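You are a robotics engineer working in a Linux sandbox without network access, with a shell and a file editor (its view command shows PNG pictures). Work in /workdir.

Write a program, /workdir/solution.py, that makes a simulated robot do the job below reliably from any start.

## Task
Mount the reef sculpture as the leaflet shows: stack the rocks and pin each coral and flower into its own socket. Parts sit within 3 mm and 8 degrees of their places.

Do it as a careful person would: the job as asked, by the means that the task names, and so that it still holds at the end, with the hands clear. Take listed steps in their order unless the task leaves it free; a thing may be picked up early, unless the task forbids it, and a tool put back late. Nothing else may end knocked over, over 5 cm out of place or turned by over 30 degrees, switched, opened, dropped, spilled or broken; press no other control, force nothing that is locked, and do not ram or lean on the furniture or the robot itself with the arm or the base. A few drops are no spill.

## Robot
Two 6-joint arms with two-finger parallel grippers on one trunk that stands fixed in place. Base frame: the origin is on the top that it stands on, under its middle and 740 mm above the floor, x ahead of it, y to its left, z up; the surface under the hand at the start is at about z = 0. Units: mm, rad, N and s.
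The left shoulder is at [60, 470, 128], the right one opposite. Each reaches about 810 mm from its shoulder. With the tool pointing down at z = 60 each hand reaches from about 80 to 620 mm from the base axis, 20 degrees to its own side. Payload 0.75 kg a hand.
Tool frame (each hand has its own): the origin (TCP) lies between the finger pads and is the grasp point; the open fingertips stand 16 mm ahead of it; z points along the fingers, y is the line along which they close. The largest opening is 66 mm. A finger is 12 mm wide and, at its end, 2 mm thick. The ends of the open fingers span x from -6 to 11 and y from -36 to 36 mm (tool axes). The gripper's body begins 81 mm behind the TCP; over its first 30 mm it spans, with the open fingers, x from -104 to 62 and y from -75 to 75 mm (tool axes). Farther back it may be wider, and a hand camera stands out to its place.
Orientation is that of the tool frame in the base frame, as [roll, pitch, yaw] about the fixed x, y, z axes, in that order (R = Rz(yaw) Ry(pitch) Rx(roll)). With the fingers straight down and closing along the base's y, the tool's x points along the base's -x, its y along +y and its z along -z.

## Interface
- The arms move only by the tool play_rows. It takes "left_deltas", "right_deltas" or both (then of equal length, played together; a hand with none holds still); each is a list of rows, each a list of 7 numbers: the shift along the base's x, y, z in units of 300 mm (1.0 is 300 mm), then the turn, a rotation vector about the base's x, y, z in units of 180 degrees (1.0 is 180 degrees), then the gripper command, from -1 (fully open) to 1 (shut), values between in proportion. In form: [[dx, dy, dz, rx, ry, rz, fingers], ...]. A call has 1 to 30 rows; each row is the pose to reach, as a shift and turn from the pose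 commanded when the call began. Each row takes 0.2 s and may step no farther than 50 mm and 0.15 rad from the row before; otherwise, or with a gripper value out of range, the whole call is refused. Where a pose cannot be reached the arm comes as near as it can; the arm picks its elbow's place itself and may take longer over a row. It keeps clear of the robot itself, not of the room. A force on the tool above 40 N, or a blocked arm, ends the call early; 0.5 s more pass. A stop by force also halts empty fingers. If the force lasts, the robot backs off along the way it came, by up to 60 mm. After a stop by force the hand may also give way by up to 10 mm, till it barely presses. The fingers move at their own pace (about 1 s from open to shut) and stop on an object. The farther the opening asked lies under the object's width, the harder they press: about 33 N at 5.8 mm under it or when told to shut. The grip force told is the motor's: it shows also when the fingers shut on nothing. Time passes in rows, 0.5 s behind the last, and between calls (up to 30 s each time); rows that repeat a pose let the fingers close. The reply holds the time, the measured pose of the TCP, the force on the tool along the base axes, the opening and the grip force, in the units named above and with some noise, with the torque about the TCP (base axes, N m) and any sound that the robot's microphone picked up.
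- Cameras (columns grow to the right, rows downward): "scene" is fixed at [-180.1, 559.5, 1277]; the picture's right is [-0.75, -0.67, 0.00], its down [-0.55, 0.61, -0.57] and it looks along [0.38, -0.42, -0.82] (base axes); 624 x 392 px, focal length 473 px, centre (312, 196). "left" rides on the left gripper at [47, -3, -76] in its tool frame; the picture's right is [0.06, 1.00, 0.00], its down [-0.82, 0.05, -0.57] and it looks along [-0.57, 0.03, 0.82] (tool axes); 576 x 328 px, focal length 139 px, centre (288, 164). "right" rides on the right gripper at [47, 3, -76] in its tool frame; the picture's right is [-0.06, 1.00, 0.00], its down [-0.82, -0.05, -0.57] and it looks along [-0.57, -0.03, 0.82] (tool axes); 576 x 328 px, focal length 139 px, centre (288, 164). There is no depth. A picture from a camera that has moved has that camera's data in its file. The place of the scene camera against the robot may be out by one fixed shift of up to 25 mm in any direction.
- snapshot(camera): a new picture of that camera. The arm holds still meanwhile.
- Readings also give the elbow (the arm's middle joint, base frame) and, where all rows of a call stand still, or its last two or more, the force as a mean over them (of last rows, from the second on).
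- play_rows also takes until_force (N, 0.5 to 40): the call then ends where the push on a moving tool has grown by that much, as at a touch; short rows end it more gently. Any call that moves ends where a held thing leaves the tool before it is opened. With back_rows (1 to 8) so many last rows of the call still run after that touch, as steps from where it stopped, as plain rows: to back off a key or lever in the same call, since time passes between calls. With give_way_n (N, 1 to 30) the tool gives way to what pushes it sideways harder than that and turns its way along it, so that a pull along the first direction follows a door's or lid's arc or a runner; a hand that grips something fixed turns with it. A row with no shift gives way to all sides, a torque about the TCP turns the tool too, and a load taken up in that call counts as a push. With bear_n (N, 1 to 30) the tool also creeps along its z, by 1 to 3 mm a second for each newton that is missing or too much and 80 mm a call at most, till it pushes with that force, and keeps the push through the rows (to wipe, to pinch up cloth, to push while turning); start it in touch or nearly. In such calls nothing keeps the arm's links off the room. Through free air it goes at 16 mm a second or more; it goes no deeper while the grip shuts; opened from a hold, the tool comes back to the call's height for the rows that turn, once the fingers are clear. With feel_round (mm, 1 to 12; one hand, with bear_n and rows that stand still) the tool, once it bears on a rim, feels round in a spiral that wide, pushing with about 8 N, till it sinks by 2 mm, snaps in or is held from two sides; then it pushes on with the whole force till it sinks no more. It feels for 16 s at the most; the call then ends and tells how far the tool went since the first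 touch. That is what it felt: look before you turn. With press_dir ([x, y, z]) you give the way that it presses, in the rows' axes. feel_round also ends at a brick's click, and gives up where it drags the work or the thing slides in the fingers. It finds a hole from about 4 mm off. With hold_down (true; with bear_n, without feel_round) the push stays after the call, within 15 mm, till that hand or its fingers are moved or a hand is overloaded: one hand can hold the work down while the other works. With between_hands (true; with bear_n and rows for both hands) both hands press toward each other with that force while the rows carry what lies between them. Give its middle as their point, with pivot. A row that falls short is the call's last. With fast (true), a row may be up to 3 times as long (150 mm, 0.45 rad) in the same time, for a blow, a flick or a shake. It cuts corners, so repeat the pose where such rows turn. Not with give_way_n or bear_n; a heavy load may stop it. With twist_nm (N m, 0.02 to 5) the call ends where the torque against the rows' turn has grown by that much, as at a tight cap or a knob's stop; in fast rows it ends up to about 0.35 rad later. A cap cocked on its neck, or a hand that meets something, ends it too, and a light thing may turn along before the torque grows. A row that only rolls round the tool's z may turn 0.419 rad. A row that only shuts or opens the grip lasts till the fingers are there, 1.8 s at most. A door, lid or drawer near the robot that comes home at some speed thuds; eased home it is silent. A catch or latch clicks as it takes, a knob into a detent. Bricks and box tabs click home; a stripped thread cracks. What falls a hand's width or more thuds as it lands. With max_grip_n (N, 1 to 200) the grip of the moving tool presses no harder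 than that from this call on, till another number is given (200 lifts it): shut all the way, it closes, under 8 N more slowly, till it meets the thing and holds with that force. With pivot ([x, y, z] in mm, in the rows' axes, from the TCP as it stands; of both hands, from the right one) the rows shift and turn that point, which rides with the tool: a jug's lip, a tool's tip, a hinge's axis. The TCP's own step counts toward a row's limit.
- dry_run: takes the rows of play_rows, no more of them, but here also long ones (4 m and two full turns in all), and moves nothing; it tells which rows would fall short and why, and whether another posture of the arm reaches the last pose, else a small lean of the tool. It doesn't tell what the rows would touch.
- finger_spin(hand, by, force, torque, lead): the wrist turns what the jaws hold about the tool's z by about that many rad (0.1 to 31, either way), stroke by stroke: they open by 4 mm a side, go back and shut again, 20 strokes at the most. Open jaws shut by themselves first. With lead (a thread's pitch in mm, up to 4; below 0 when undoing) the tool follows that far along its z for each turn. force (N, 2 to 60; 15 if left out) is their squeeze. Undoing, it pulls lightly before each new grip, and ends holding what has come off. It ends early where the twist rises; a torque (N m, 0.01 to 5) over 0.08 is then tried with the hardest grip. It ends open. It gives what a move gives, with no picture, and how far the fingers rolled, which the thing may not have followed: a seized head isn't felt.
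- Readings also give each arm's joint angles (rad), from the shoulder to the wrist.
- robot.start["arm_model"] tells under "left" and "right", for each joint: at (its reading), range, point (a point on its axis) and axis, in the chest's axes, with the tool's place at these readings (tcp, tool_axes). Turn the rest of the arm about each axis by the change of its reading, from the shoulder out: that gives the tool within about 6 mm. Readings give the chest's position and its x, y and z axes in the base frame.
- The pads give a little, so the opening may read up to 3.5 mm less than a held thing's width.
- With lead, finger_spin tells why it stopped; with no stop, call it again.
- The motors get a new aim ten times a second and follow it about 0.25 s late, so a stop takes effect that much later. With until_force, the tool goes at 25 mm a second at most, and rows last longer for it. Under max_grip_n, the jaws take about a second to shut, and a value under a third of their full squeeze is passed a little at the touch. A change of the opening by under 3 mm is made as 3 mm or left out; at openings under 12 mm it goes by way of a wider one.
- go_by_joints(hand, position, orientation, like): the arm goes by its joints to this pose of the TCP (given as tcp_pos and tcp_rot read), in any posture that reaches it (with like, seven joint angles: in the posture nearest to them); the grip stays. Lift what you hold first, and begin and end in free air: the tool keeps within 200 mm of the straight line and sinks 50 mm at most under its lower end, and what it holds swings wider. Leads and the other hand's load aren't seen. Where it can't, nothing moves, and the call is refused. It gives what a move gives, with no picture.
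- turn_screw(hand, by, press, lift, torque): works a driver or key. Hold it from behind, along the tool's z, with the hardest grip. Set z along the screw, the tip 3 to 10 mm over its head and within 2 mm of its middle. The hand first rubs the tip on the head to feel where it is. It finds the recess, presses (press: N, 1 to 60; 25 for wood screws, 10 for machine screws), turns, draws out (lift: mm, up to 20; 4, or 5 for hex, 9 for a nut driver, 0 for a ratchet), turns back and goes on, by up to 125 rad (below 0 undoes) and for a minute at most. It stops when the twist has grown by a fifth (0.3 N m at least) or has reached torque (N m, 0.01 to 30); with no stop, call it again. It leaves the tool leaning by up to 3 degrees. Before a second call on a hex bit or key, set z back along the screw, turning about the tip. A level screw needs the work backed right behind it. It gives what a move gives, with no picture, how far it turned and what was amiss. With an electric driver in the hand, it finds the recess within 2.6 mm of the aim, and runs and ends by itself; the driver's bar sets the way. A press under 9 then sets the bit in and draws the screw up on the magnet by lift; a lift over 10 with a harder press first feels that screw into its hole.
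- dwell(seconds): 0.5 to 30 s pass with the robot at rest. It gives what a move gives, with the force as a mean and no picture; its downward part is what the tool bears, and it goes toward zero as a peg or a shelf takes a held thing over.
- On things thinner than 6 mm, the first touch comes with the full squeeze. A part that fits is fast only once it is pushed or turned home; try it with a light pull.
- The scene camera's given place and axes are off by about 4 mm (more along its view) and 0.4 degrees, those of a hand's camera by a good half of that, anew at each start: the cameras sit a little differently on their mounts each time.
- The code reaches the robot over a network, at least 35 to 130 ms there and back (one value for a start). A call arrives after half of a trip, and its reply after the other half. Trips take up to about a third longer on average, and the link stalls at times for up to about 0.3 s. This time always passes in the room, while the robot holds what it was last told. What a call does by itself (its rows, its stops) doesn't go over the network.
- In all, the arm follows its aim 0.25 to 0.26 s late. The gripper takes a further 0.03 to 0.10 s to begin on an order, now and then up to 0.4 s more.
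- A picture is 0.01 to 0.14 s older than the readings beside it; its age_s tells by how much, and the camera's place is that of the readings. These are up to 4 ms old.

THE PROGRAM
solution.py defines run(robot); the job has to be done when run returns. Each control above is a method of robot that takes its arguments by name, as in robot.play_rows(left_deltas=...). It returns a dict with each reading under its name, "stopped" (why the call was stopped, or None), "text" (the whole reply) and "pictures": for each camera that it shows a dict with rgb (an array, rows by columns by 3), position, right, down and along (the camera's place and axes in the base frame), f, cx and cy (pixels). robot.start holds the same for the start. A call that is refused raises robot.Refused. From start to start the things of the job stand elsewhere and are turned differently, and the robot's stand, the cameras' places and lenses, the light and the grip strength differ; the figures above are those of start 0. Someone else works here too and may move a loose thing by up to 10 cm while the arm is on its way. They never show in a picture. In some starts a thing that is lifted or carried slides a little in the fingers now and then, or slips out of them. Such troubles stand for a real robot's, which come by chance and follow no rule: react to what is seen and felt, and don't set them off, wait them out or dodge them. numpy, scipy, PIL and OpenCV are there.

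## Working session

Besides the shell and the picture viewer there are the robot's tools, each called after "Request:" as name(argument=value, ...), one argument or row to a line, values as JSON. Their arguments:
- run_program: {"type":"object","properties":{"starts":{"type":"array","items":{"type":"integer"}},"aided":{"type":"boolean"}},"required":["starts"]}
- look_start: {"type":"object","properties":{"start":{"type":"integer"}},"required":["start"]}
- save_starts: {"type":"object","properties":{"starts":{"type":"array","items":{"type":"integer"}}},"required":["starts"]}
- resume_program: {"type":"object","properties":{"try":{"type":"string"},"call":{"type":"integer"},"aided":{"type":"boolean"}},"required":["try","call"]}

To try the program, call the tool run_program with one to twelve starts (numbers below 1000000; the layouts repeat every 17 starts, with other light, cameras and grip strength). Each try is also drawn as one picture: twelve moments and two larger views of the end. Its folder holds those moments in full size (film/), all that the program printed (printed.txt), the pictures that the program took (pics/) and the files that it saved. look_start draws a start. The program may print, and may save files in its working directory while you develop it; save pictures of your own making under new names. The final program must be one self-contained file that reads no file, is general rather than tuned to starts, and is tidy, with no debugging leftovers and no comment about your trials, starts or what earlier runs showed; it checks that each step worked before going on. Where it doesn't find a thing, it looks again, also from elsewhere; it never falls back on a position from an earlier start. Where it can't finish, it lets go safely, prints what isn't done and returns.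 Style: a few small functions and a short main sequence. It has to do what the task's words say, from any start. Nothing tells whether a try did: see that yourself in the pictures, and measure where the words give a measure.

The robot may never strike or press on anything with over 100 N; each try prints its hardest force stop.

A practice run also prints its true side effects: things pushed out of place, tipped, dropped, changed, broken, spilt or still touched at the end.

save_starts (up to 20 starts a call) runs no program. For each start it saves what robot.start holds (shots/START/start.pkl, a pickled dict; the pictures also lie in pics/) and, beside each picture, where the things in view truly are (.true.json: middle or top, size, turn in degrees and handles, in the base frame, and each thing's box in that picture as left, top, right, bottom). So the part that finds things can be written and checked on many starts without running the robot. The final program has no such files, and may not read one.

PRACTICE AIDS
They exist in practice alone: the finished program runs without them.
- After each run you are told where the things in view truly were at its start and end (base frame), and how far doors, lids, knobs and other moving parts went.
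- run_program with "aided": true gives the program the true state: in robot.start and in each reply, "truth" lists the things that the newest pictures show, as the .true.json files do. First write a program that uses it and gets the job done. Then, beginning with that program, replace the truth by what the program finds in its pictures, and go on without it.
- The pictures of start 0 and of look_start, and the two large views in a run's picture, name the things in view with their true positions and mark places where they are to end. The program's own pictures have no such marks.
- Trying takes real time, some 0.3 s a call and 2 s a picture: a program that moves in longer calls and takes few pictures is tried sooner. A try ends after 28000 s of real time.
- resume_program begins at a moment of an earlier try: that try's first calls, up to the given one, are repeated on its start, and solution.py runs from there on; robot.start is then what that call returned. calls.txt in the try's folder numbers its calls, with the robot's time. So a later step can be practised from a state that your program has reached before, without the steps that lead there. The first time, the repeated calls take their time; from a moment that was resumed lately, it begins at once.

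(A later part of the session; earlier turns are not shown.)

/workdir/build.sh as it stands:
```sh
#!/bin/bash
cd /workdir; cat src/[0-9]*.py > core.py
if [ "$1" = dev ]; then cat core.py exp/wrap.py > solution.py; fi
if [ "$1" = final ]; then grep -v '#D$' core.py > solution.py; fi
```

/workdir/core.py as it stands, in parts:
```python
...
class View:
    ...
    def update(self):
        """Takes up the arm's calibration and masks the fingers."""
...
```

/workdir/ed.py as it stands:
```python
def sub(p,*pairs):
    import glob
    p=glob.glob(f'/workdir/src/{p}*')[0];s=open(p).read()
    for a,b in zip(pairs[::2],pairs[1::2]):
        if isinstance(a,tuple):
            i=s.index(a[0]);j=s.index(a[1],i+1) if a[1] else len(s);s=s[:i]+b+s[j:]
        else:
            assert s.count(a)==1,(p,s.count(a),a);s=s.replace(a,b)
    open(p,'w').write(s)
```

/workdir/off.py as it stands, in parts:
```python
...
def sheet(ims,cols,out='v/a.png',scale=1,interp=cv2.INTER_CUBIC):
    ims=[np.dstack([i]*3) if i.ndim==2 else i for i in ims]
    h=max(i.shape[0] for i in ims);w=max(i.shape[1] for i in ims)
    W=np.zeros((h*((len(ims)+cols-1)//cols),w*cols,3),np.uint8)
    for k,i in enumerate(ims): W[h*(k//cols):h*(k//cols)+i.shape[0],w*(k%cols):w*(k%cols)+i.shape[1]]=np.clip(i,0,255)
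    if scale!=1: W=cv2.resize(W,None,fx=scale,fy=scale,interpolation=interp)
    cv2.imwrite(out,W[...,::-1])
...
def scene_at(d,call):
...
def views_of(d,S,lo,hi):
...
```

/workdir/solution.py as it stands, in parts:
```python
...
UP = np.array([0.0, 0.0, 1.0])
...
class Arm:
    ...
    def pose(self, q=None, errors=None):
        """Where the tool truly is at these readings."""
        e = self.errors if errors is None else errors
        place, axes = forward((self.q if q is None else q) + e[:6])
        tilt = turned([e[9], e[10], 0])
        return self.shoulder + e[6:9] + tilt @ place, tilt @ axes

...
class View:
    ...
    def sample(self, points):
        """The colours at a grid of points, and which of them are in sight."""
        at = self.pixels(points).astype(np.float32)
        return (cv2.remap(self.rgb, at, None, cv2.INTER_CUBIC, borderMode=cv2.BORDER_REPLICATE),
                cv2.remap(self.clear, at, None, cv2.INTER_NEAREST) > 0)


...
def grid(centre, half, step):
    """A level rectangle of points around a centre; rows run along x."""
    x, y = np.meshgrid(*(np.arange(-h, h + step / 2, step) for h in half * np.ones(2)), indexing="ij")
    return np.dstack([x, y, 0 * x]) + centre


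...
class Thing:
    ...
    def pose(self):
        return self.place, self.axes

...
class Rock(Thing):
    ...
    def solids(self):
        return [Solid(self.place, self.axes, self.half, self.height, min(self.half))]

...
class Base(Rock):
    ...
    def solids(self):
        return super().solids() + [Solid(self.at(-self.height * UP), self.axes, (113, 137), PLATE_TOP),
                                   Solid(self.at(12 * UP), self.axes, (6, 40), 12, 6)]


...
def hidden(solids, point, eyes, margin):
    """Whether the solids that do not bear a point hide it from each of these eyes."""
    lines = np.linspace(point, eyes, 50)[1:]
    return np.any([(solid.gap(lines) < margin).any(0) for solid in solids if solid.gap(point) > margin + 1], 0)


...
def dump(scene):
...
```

View /workdir/runs/025_start105/film.png

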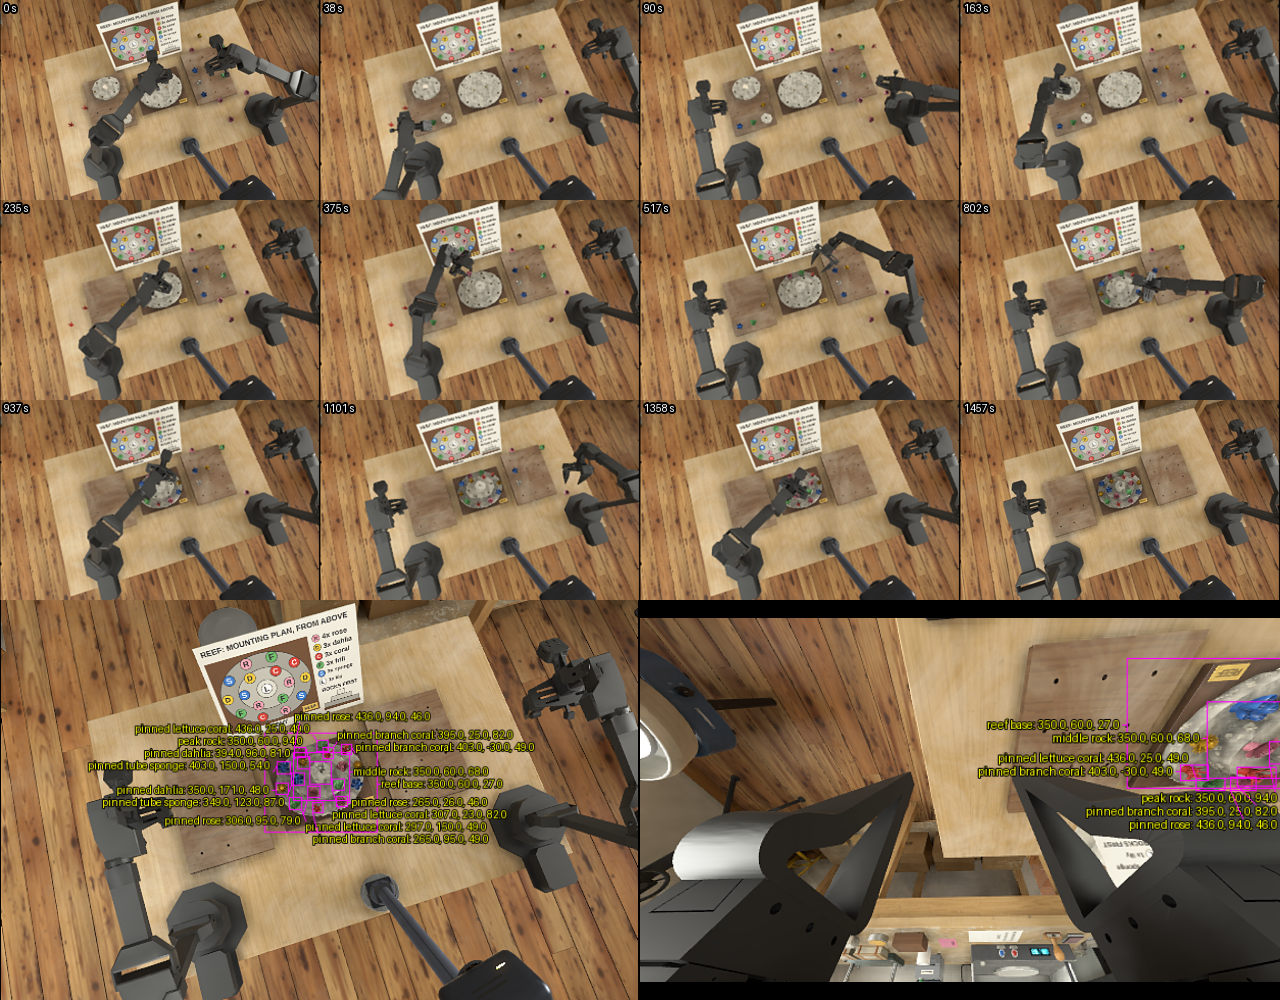

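```bash
cd /workdir && export OMP_NUM_THREADS=1 OPENBLAS_NUM_THREADS=1 && cat runs/025_start100/pics/925_right.json | head -c 600; echo; cat > chk.py <<'E'
# close-ups of the finished sculpture from a try's own last pictures
import sys,glob,json,cv2,numpy as np
from off import sheet
norm=np.linalg.norm
def load(p):
    j=json.load(open(p[:-4]+'.json'));return p,np.array(j['position']),np.column_stack([j['right'],j['down'],j['along']]),j
def crop(v,c,half,n):
    p,eye,A,j=v;al=(c-eye)/norm(c-eye);ac=np.cross(al,[0,0,1.]);ac/=norm(ac);dn=np.cross(al,ac);t=np.linspace(-half,half,n)
    L=(c+t[None,:,None]*ac+t[:,None,None]*dn-eye)@A;px=np.float32(L[...,:2]/np.maximum(L[...,2:],1)*j['f']+[j['cx'],j['cy']])
    return cv2.remap(cv2.imread(p)[...,::-1].copy(),px,None,cv2.INTER_CUBIC)
def ok(v,c):
    L=(c-v[1])@v[2];u=L[:2]/max(L[2],1)*v[3]['f']+[v[3]['cx'],v[3]['cy']];return L[2]>0 and 150<u[0]<426 and 35<u[1]<175
Y={15:-40,16:60,0:-40,1:-40,2:-40,3:60,4:60,5:60,6:-40,7:-40,8:10,9:-40}
if __name__=='__main__':
    run=sys.argv[1];Y.update({int(a.split('=')[0])%17:float(a.split('=')[1]) for a in sys.argv[2:]});ims=[]
    for d in sorted(glob.glob(f'runs/{run}_start*')):
        s=int(d.split('start')[1]);c=np.array([350,Y[s%17],124.])
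        V=[load(p) for p in sorted(glob.glob(d+'/pics/*.png'),key=lambda p:int(p.split('/')[-1].split('_')[0])) if 'scene' not in p][-18:]
        V=[v for v in V if ok(v,c)];V.sort(key=lambda v:norm(v[1]-c)+1.2*(v[1][2]-c[2]))
        for v in (V+V)[:3]:
            im=crop(v,c,38,200);cv2.putText(im,str(s),(3,14),0,.5,(255,255,0),1);ims.append(im)
    sheet(ims,6)
E
python3 chk.py 025
```

```text
{"position": [312.7, -25.0, 172.0], "right": [-0.3892, -0.921, -0.0161], "down": [-0.5517, 0.2191, 0.8048], "along": [-0.7377, 0.322, -0.5934], "f": 138.7, "cx": 288.0, "cy": 164.0, "age_s": 0.028}
```

View /workdir/v/a.png

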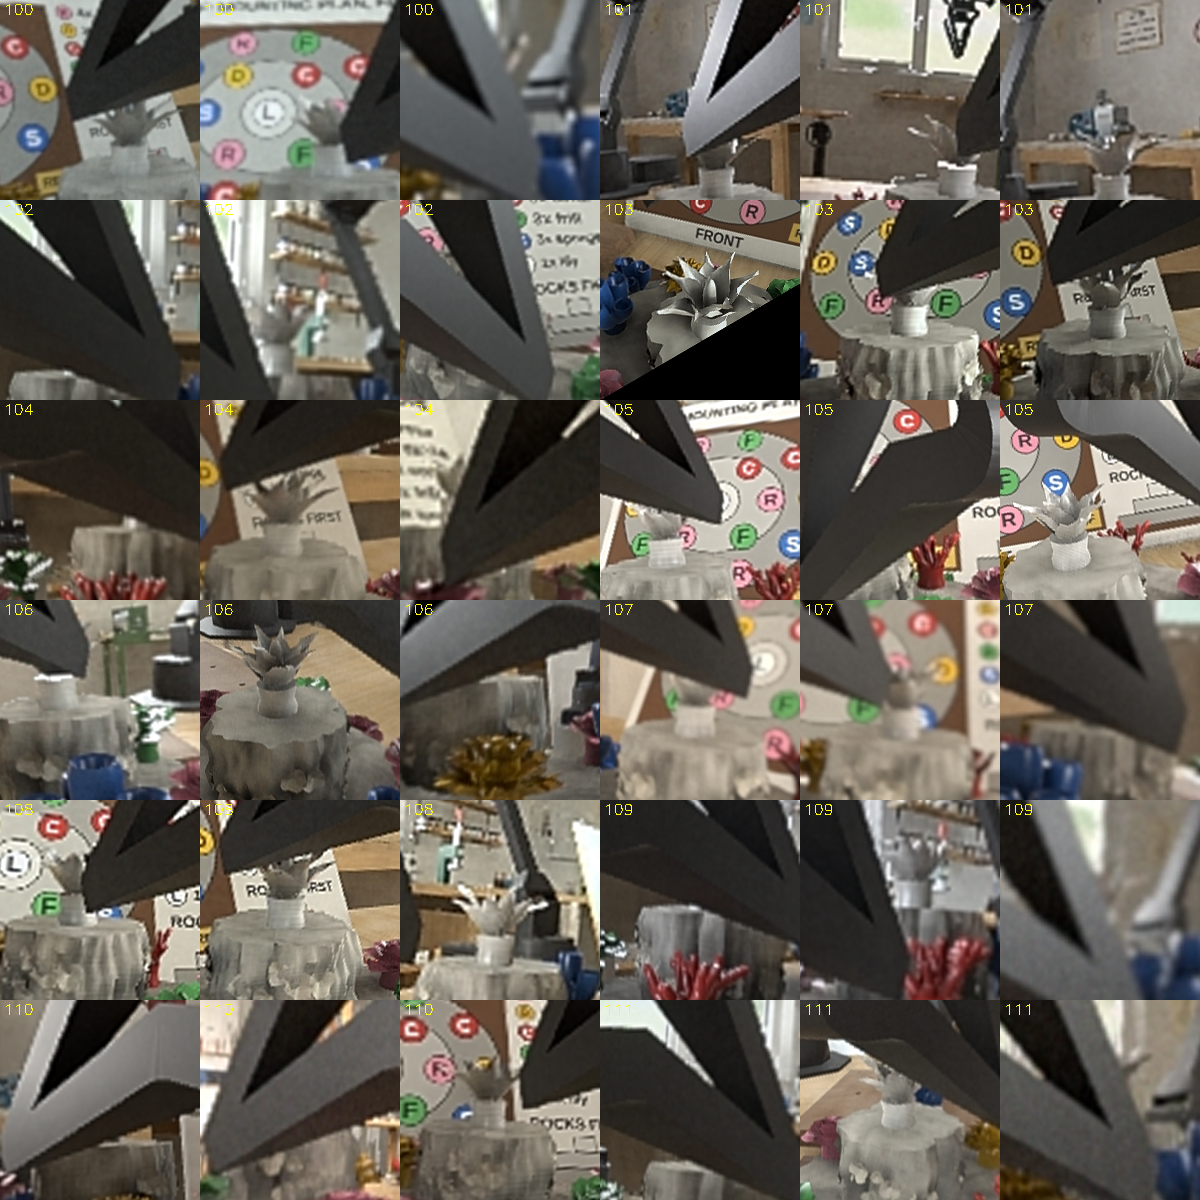

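```bash
cd /workdir && export OMP_NUM_THREADS=1 OPENBLAS_NUM_THREADS=1 && cat > chk2.py <<'E'
from chk import *
SE=[(0,0,112),(0,0,112),(0,-111,42),(43.8,35.8,75),(0,64.1,75),(-52.9,-90,42),(85.6,34.3,42),(-85.6,-34.3,42),(0,-64.1,75),(-43.8,35.8,75)]
def free(v,c):
    for dz in (0,22):
        L=(c+[0,0,dz]-v[1])@v[2];u=L[:2]/max(L[2],1)*v[3]['f']+[v[3]['cx'],v[3]['cy']]
        if not(L[2]>20 and ((90<u[0]<486 and 18<u[1]<122+0.12*abs(u[0]-288)) or (abs(u[0]-288)<28 and 18<u[1]<262))): return False
    return True
def blocked(v,c,b):
    P=np.linspace(c+[0,0,4],v[1],60)-b
    return ((np.hypot(P[:,0]/58,P[:,1]/74)<1)&(P[:,2]<75)).any() or ((np.hypot(P[:,0],P[:,1])<27)&(P[:,2]<112)).any()
run=sys.argv[1];Y.update({int(a.split('=')[0])%17:float(a.split('=')[1]) for a in sys.argv[2:]});ims=[]
for d in sorted(glob.glob(f'runs/{run}_start*')):
    s=int(d.split('start')[1]);b=np.array([350,Y[s%17],0.])
    V=[load(p) for p in sorted(glob.glob(d+'/pics/*.png'),key=lambda p:int(p.split('/')[-1].split('_')[0])) if 'scene' not in p][-17:]
    for k,o in enumerate(SE):
        c=b+o;W=[v for v in V if free(v,c) and not blocked(v,c,b)];W.sort(key=lambda v:norm(v[1]-c)+(0.2 if k==1 else 1.0)*(v[1][2]-c[2]))
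        if k==1 and W and W[0] is last: W=W[1:]+W[:1]
        last=W[0] if W else None
        im=crop(W[0],c+[0,0,8],34,128) if W else np.zeros((128,128,3),np.uint8)
        if not k: cv2.putText(im,str(s),(3,14),0,.5,(255,255,0),1)
        ims.append(im)
sheet(ims,10)
E
python3 chk2.py 025
```

```text
(no output)
```

View /workdir/v/a.png

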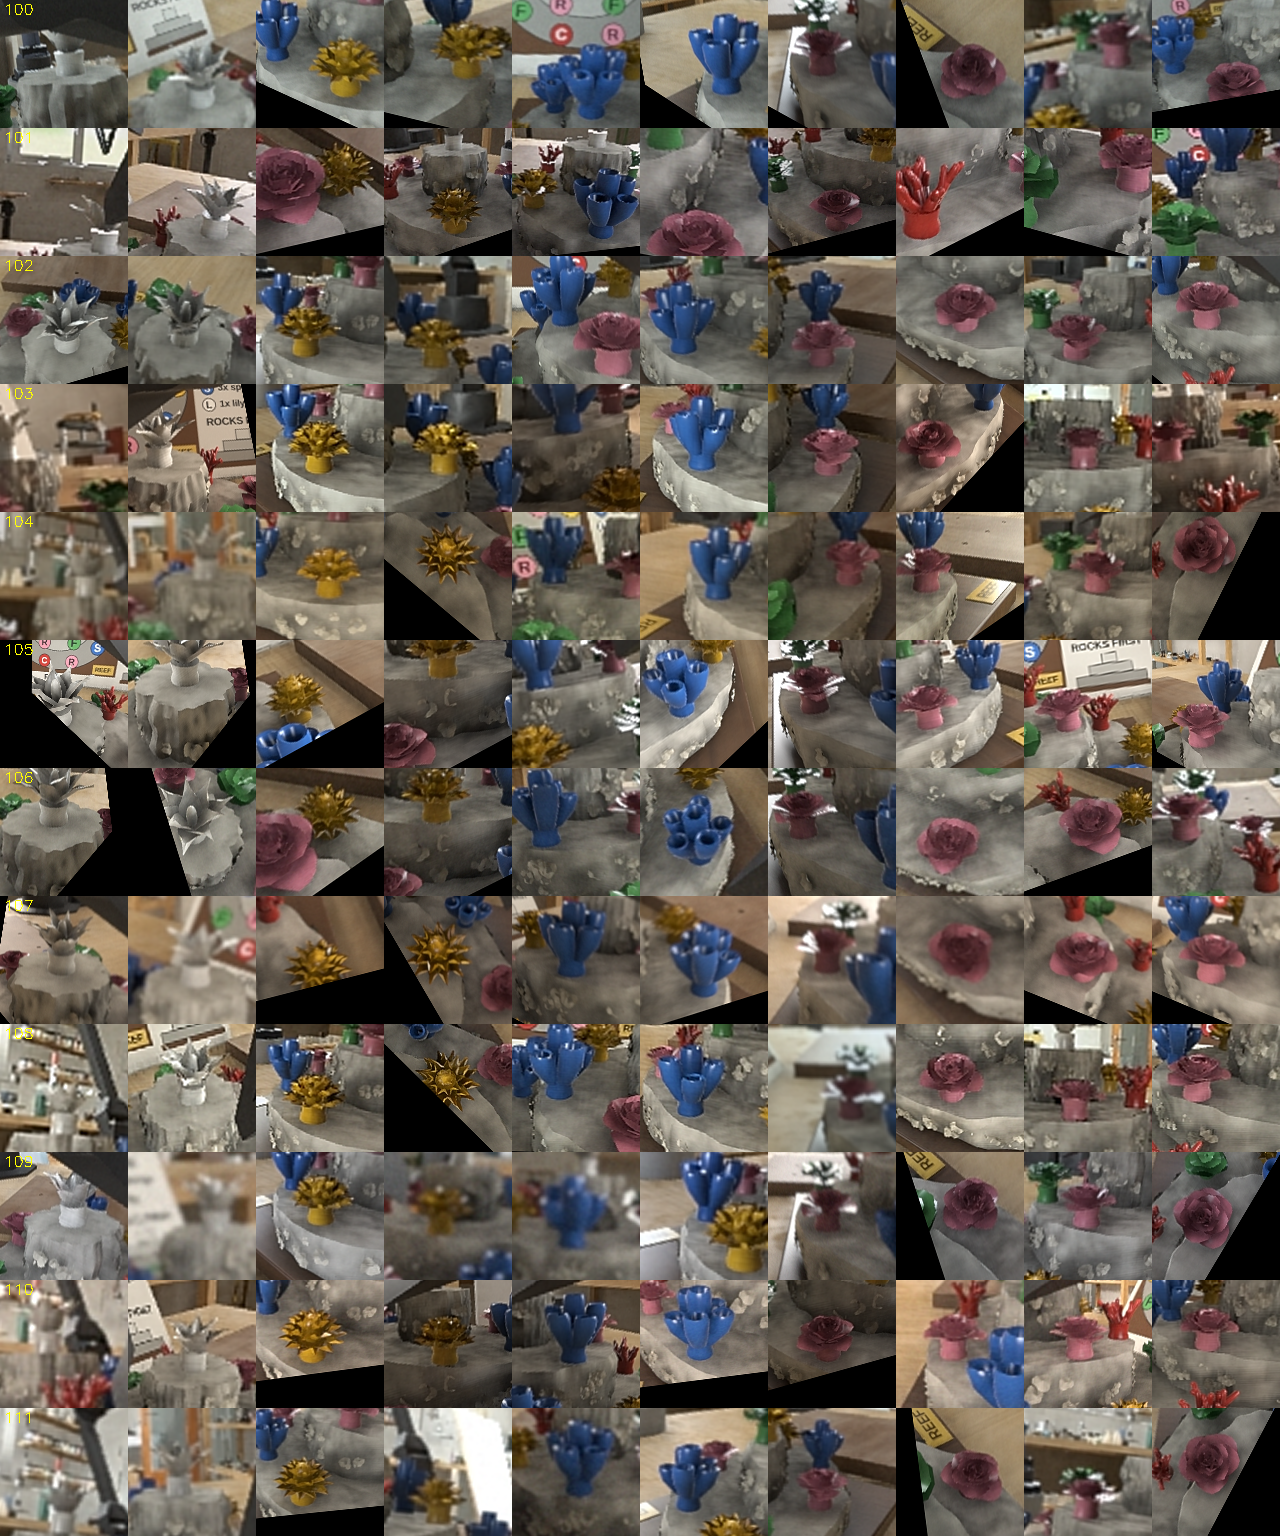

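```bash
cd /workdir && export OMP_NUM_THREADS=1 OPENBLAS_NUM_THREADS=1 && python3 - <<'E'
from off import *
d='025_start101';S=scene_at(d,9999);V=list(views_of(d,S,795,830).values());ims=[]
for s in S.seats[2:]:
    c=s.pose[0]+24*UP
    W=[v for v in V if v.sample(grid(c,10,5))[1].all() and not hidden([r.solids()[0] for r in S.rocks],c-6*UP,v.eye,1)];W.sort(key=lambda v:norm(v.eye-c)+v.eye[2]-c[2])
    im=crop(W[0],c,28,150);cv2.putText(im,s.name,(3,14),0,.5,(255,255,0),1);ims.append(im)
sheet(ims,6)
print(np.degrees(S.arms[0].errors[:6]),np.degrees(S.arms[1].errors[:6]))
E
./build.sh final && python3 -c "import solution" && grep -c '' solution.py && grep -n 'note(\|dump(\|np.save\|open(\|#D\|pickle\|truth' solution.py; md5sum solution.py; cp solution.py old/final_026.py; tail -42 solution.py
```

```text
[ 2.46  0.71 -0.8  -6.99  2.14 -0.81] [ 1.1  -0.03 -0.16 -3.44  0.87 -1.3 ]
1755
b254eae3223d1548be7e95e9224a9a0f  solution.py
            arm.travel([raised(arm, arm.q, rise) for rise in np.linspace(0, 175 - place[2], 4)[1:]])


def finish(scene, seat):
    """Puts down what is still held, parks the arms and tells what is not done."""
    for arm in scene.arms:
        with suppress(Trouble):
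            if arm.held:
                put_down(scene, arm, seat)
    for arm in scene.arms * 2:
        with suppress(Trouble):
            park(scene, arm)
    missing = [seat.name for seat in scene.seats if not seat.thing] + ["corals and flowers"] * (not scene.leaflet)
    print("Not mounted: " + ", ".join(missing) if missing else "The sculpture is mounted.")


def run(robot):
    scene = Scene(robot)
    for arm in scene.arms:
        arm.anchor()
    lost, seat, misses, patience = True, None, 0, PATIENCE
    while patience > 0:
        try:
            if lost:
                back_off(scene)
                survey(scene)
                lost = False
            full = [arm for arm in scene.arms if arm.held]
            if full:
                deliver(scene, full[0], seat, regrip=misses > 1)
            elif all(seat.thing for seat in scene.seats):
                inspect(scene)
                break
            else:
                (seat, thing), misses = next_job(scene), 0
                patience -= seat.lays > 1
                pick(scene, thing, seat)
        except Trouble as trouble:
            lost, misses, patience = True, misses + 1, patience - 1
            if seat:
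                seat.misses += 1
    finish(scene, seat)
```

View /workdir/v/a.png

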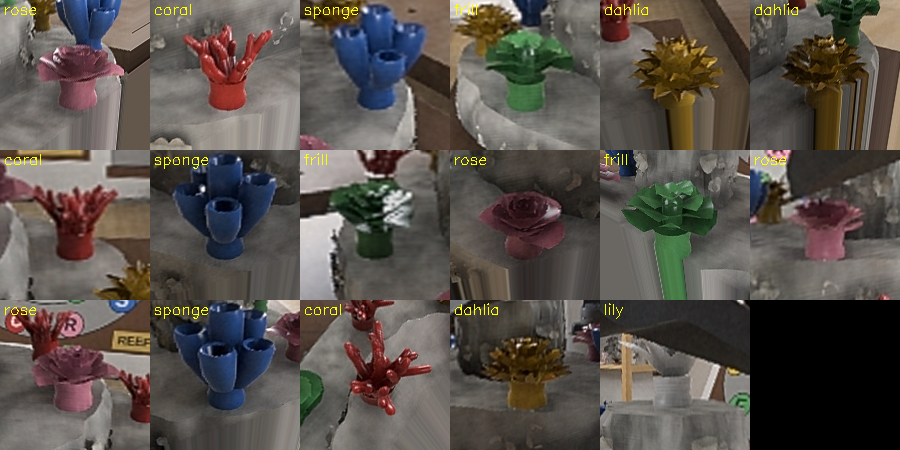

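```bash
cd /workdir && python3 - <<'E'
from ed import sub
sub('90','''            dump(scene)  #D
            lost, misses''','''            dump(scene)  #D
            print(f"Looking again: {trouble}.")
            lost, misses''')
E
./build.sh final && python3 -c "import solution" && cp solution.py old/final_026.py && md5sum solution.py && tail -9 solution.py
```

```text
14b5978361f239826a597666bf04ddcb  solution.py
                (seat, thing), misses = next_job(scene), 0
                patience -= seat.lays > 1
                pick(scene, thing, seat)
        except Trouble as trouble:
            print(f"Looking again: {trouble}.")
            lost, misses, patience = True, misses + 1, patience - 1
            if seat:
                seat.misses += 1
    finish(scene, seat)
```

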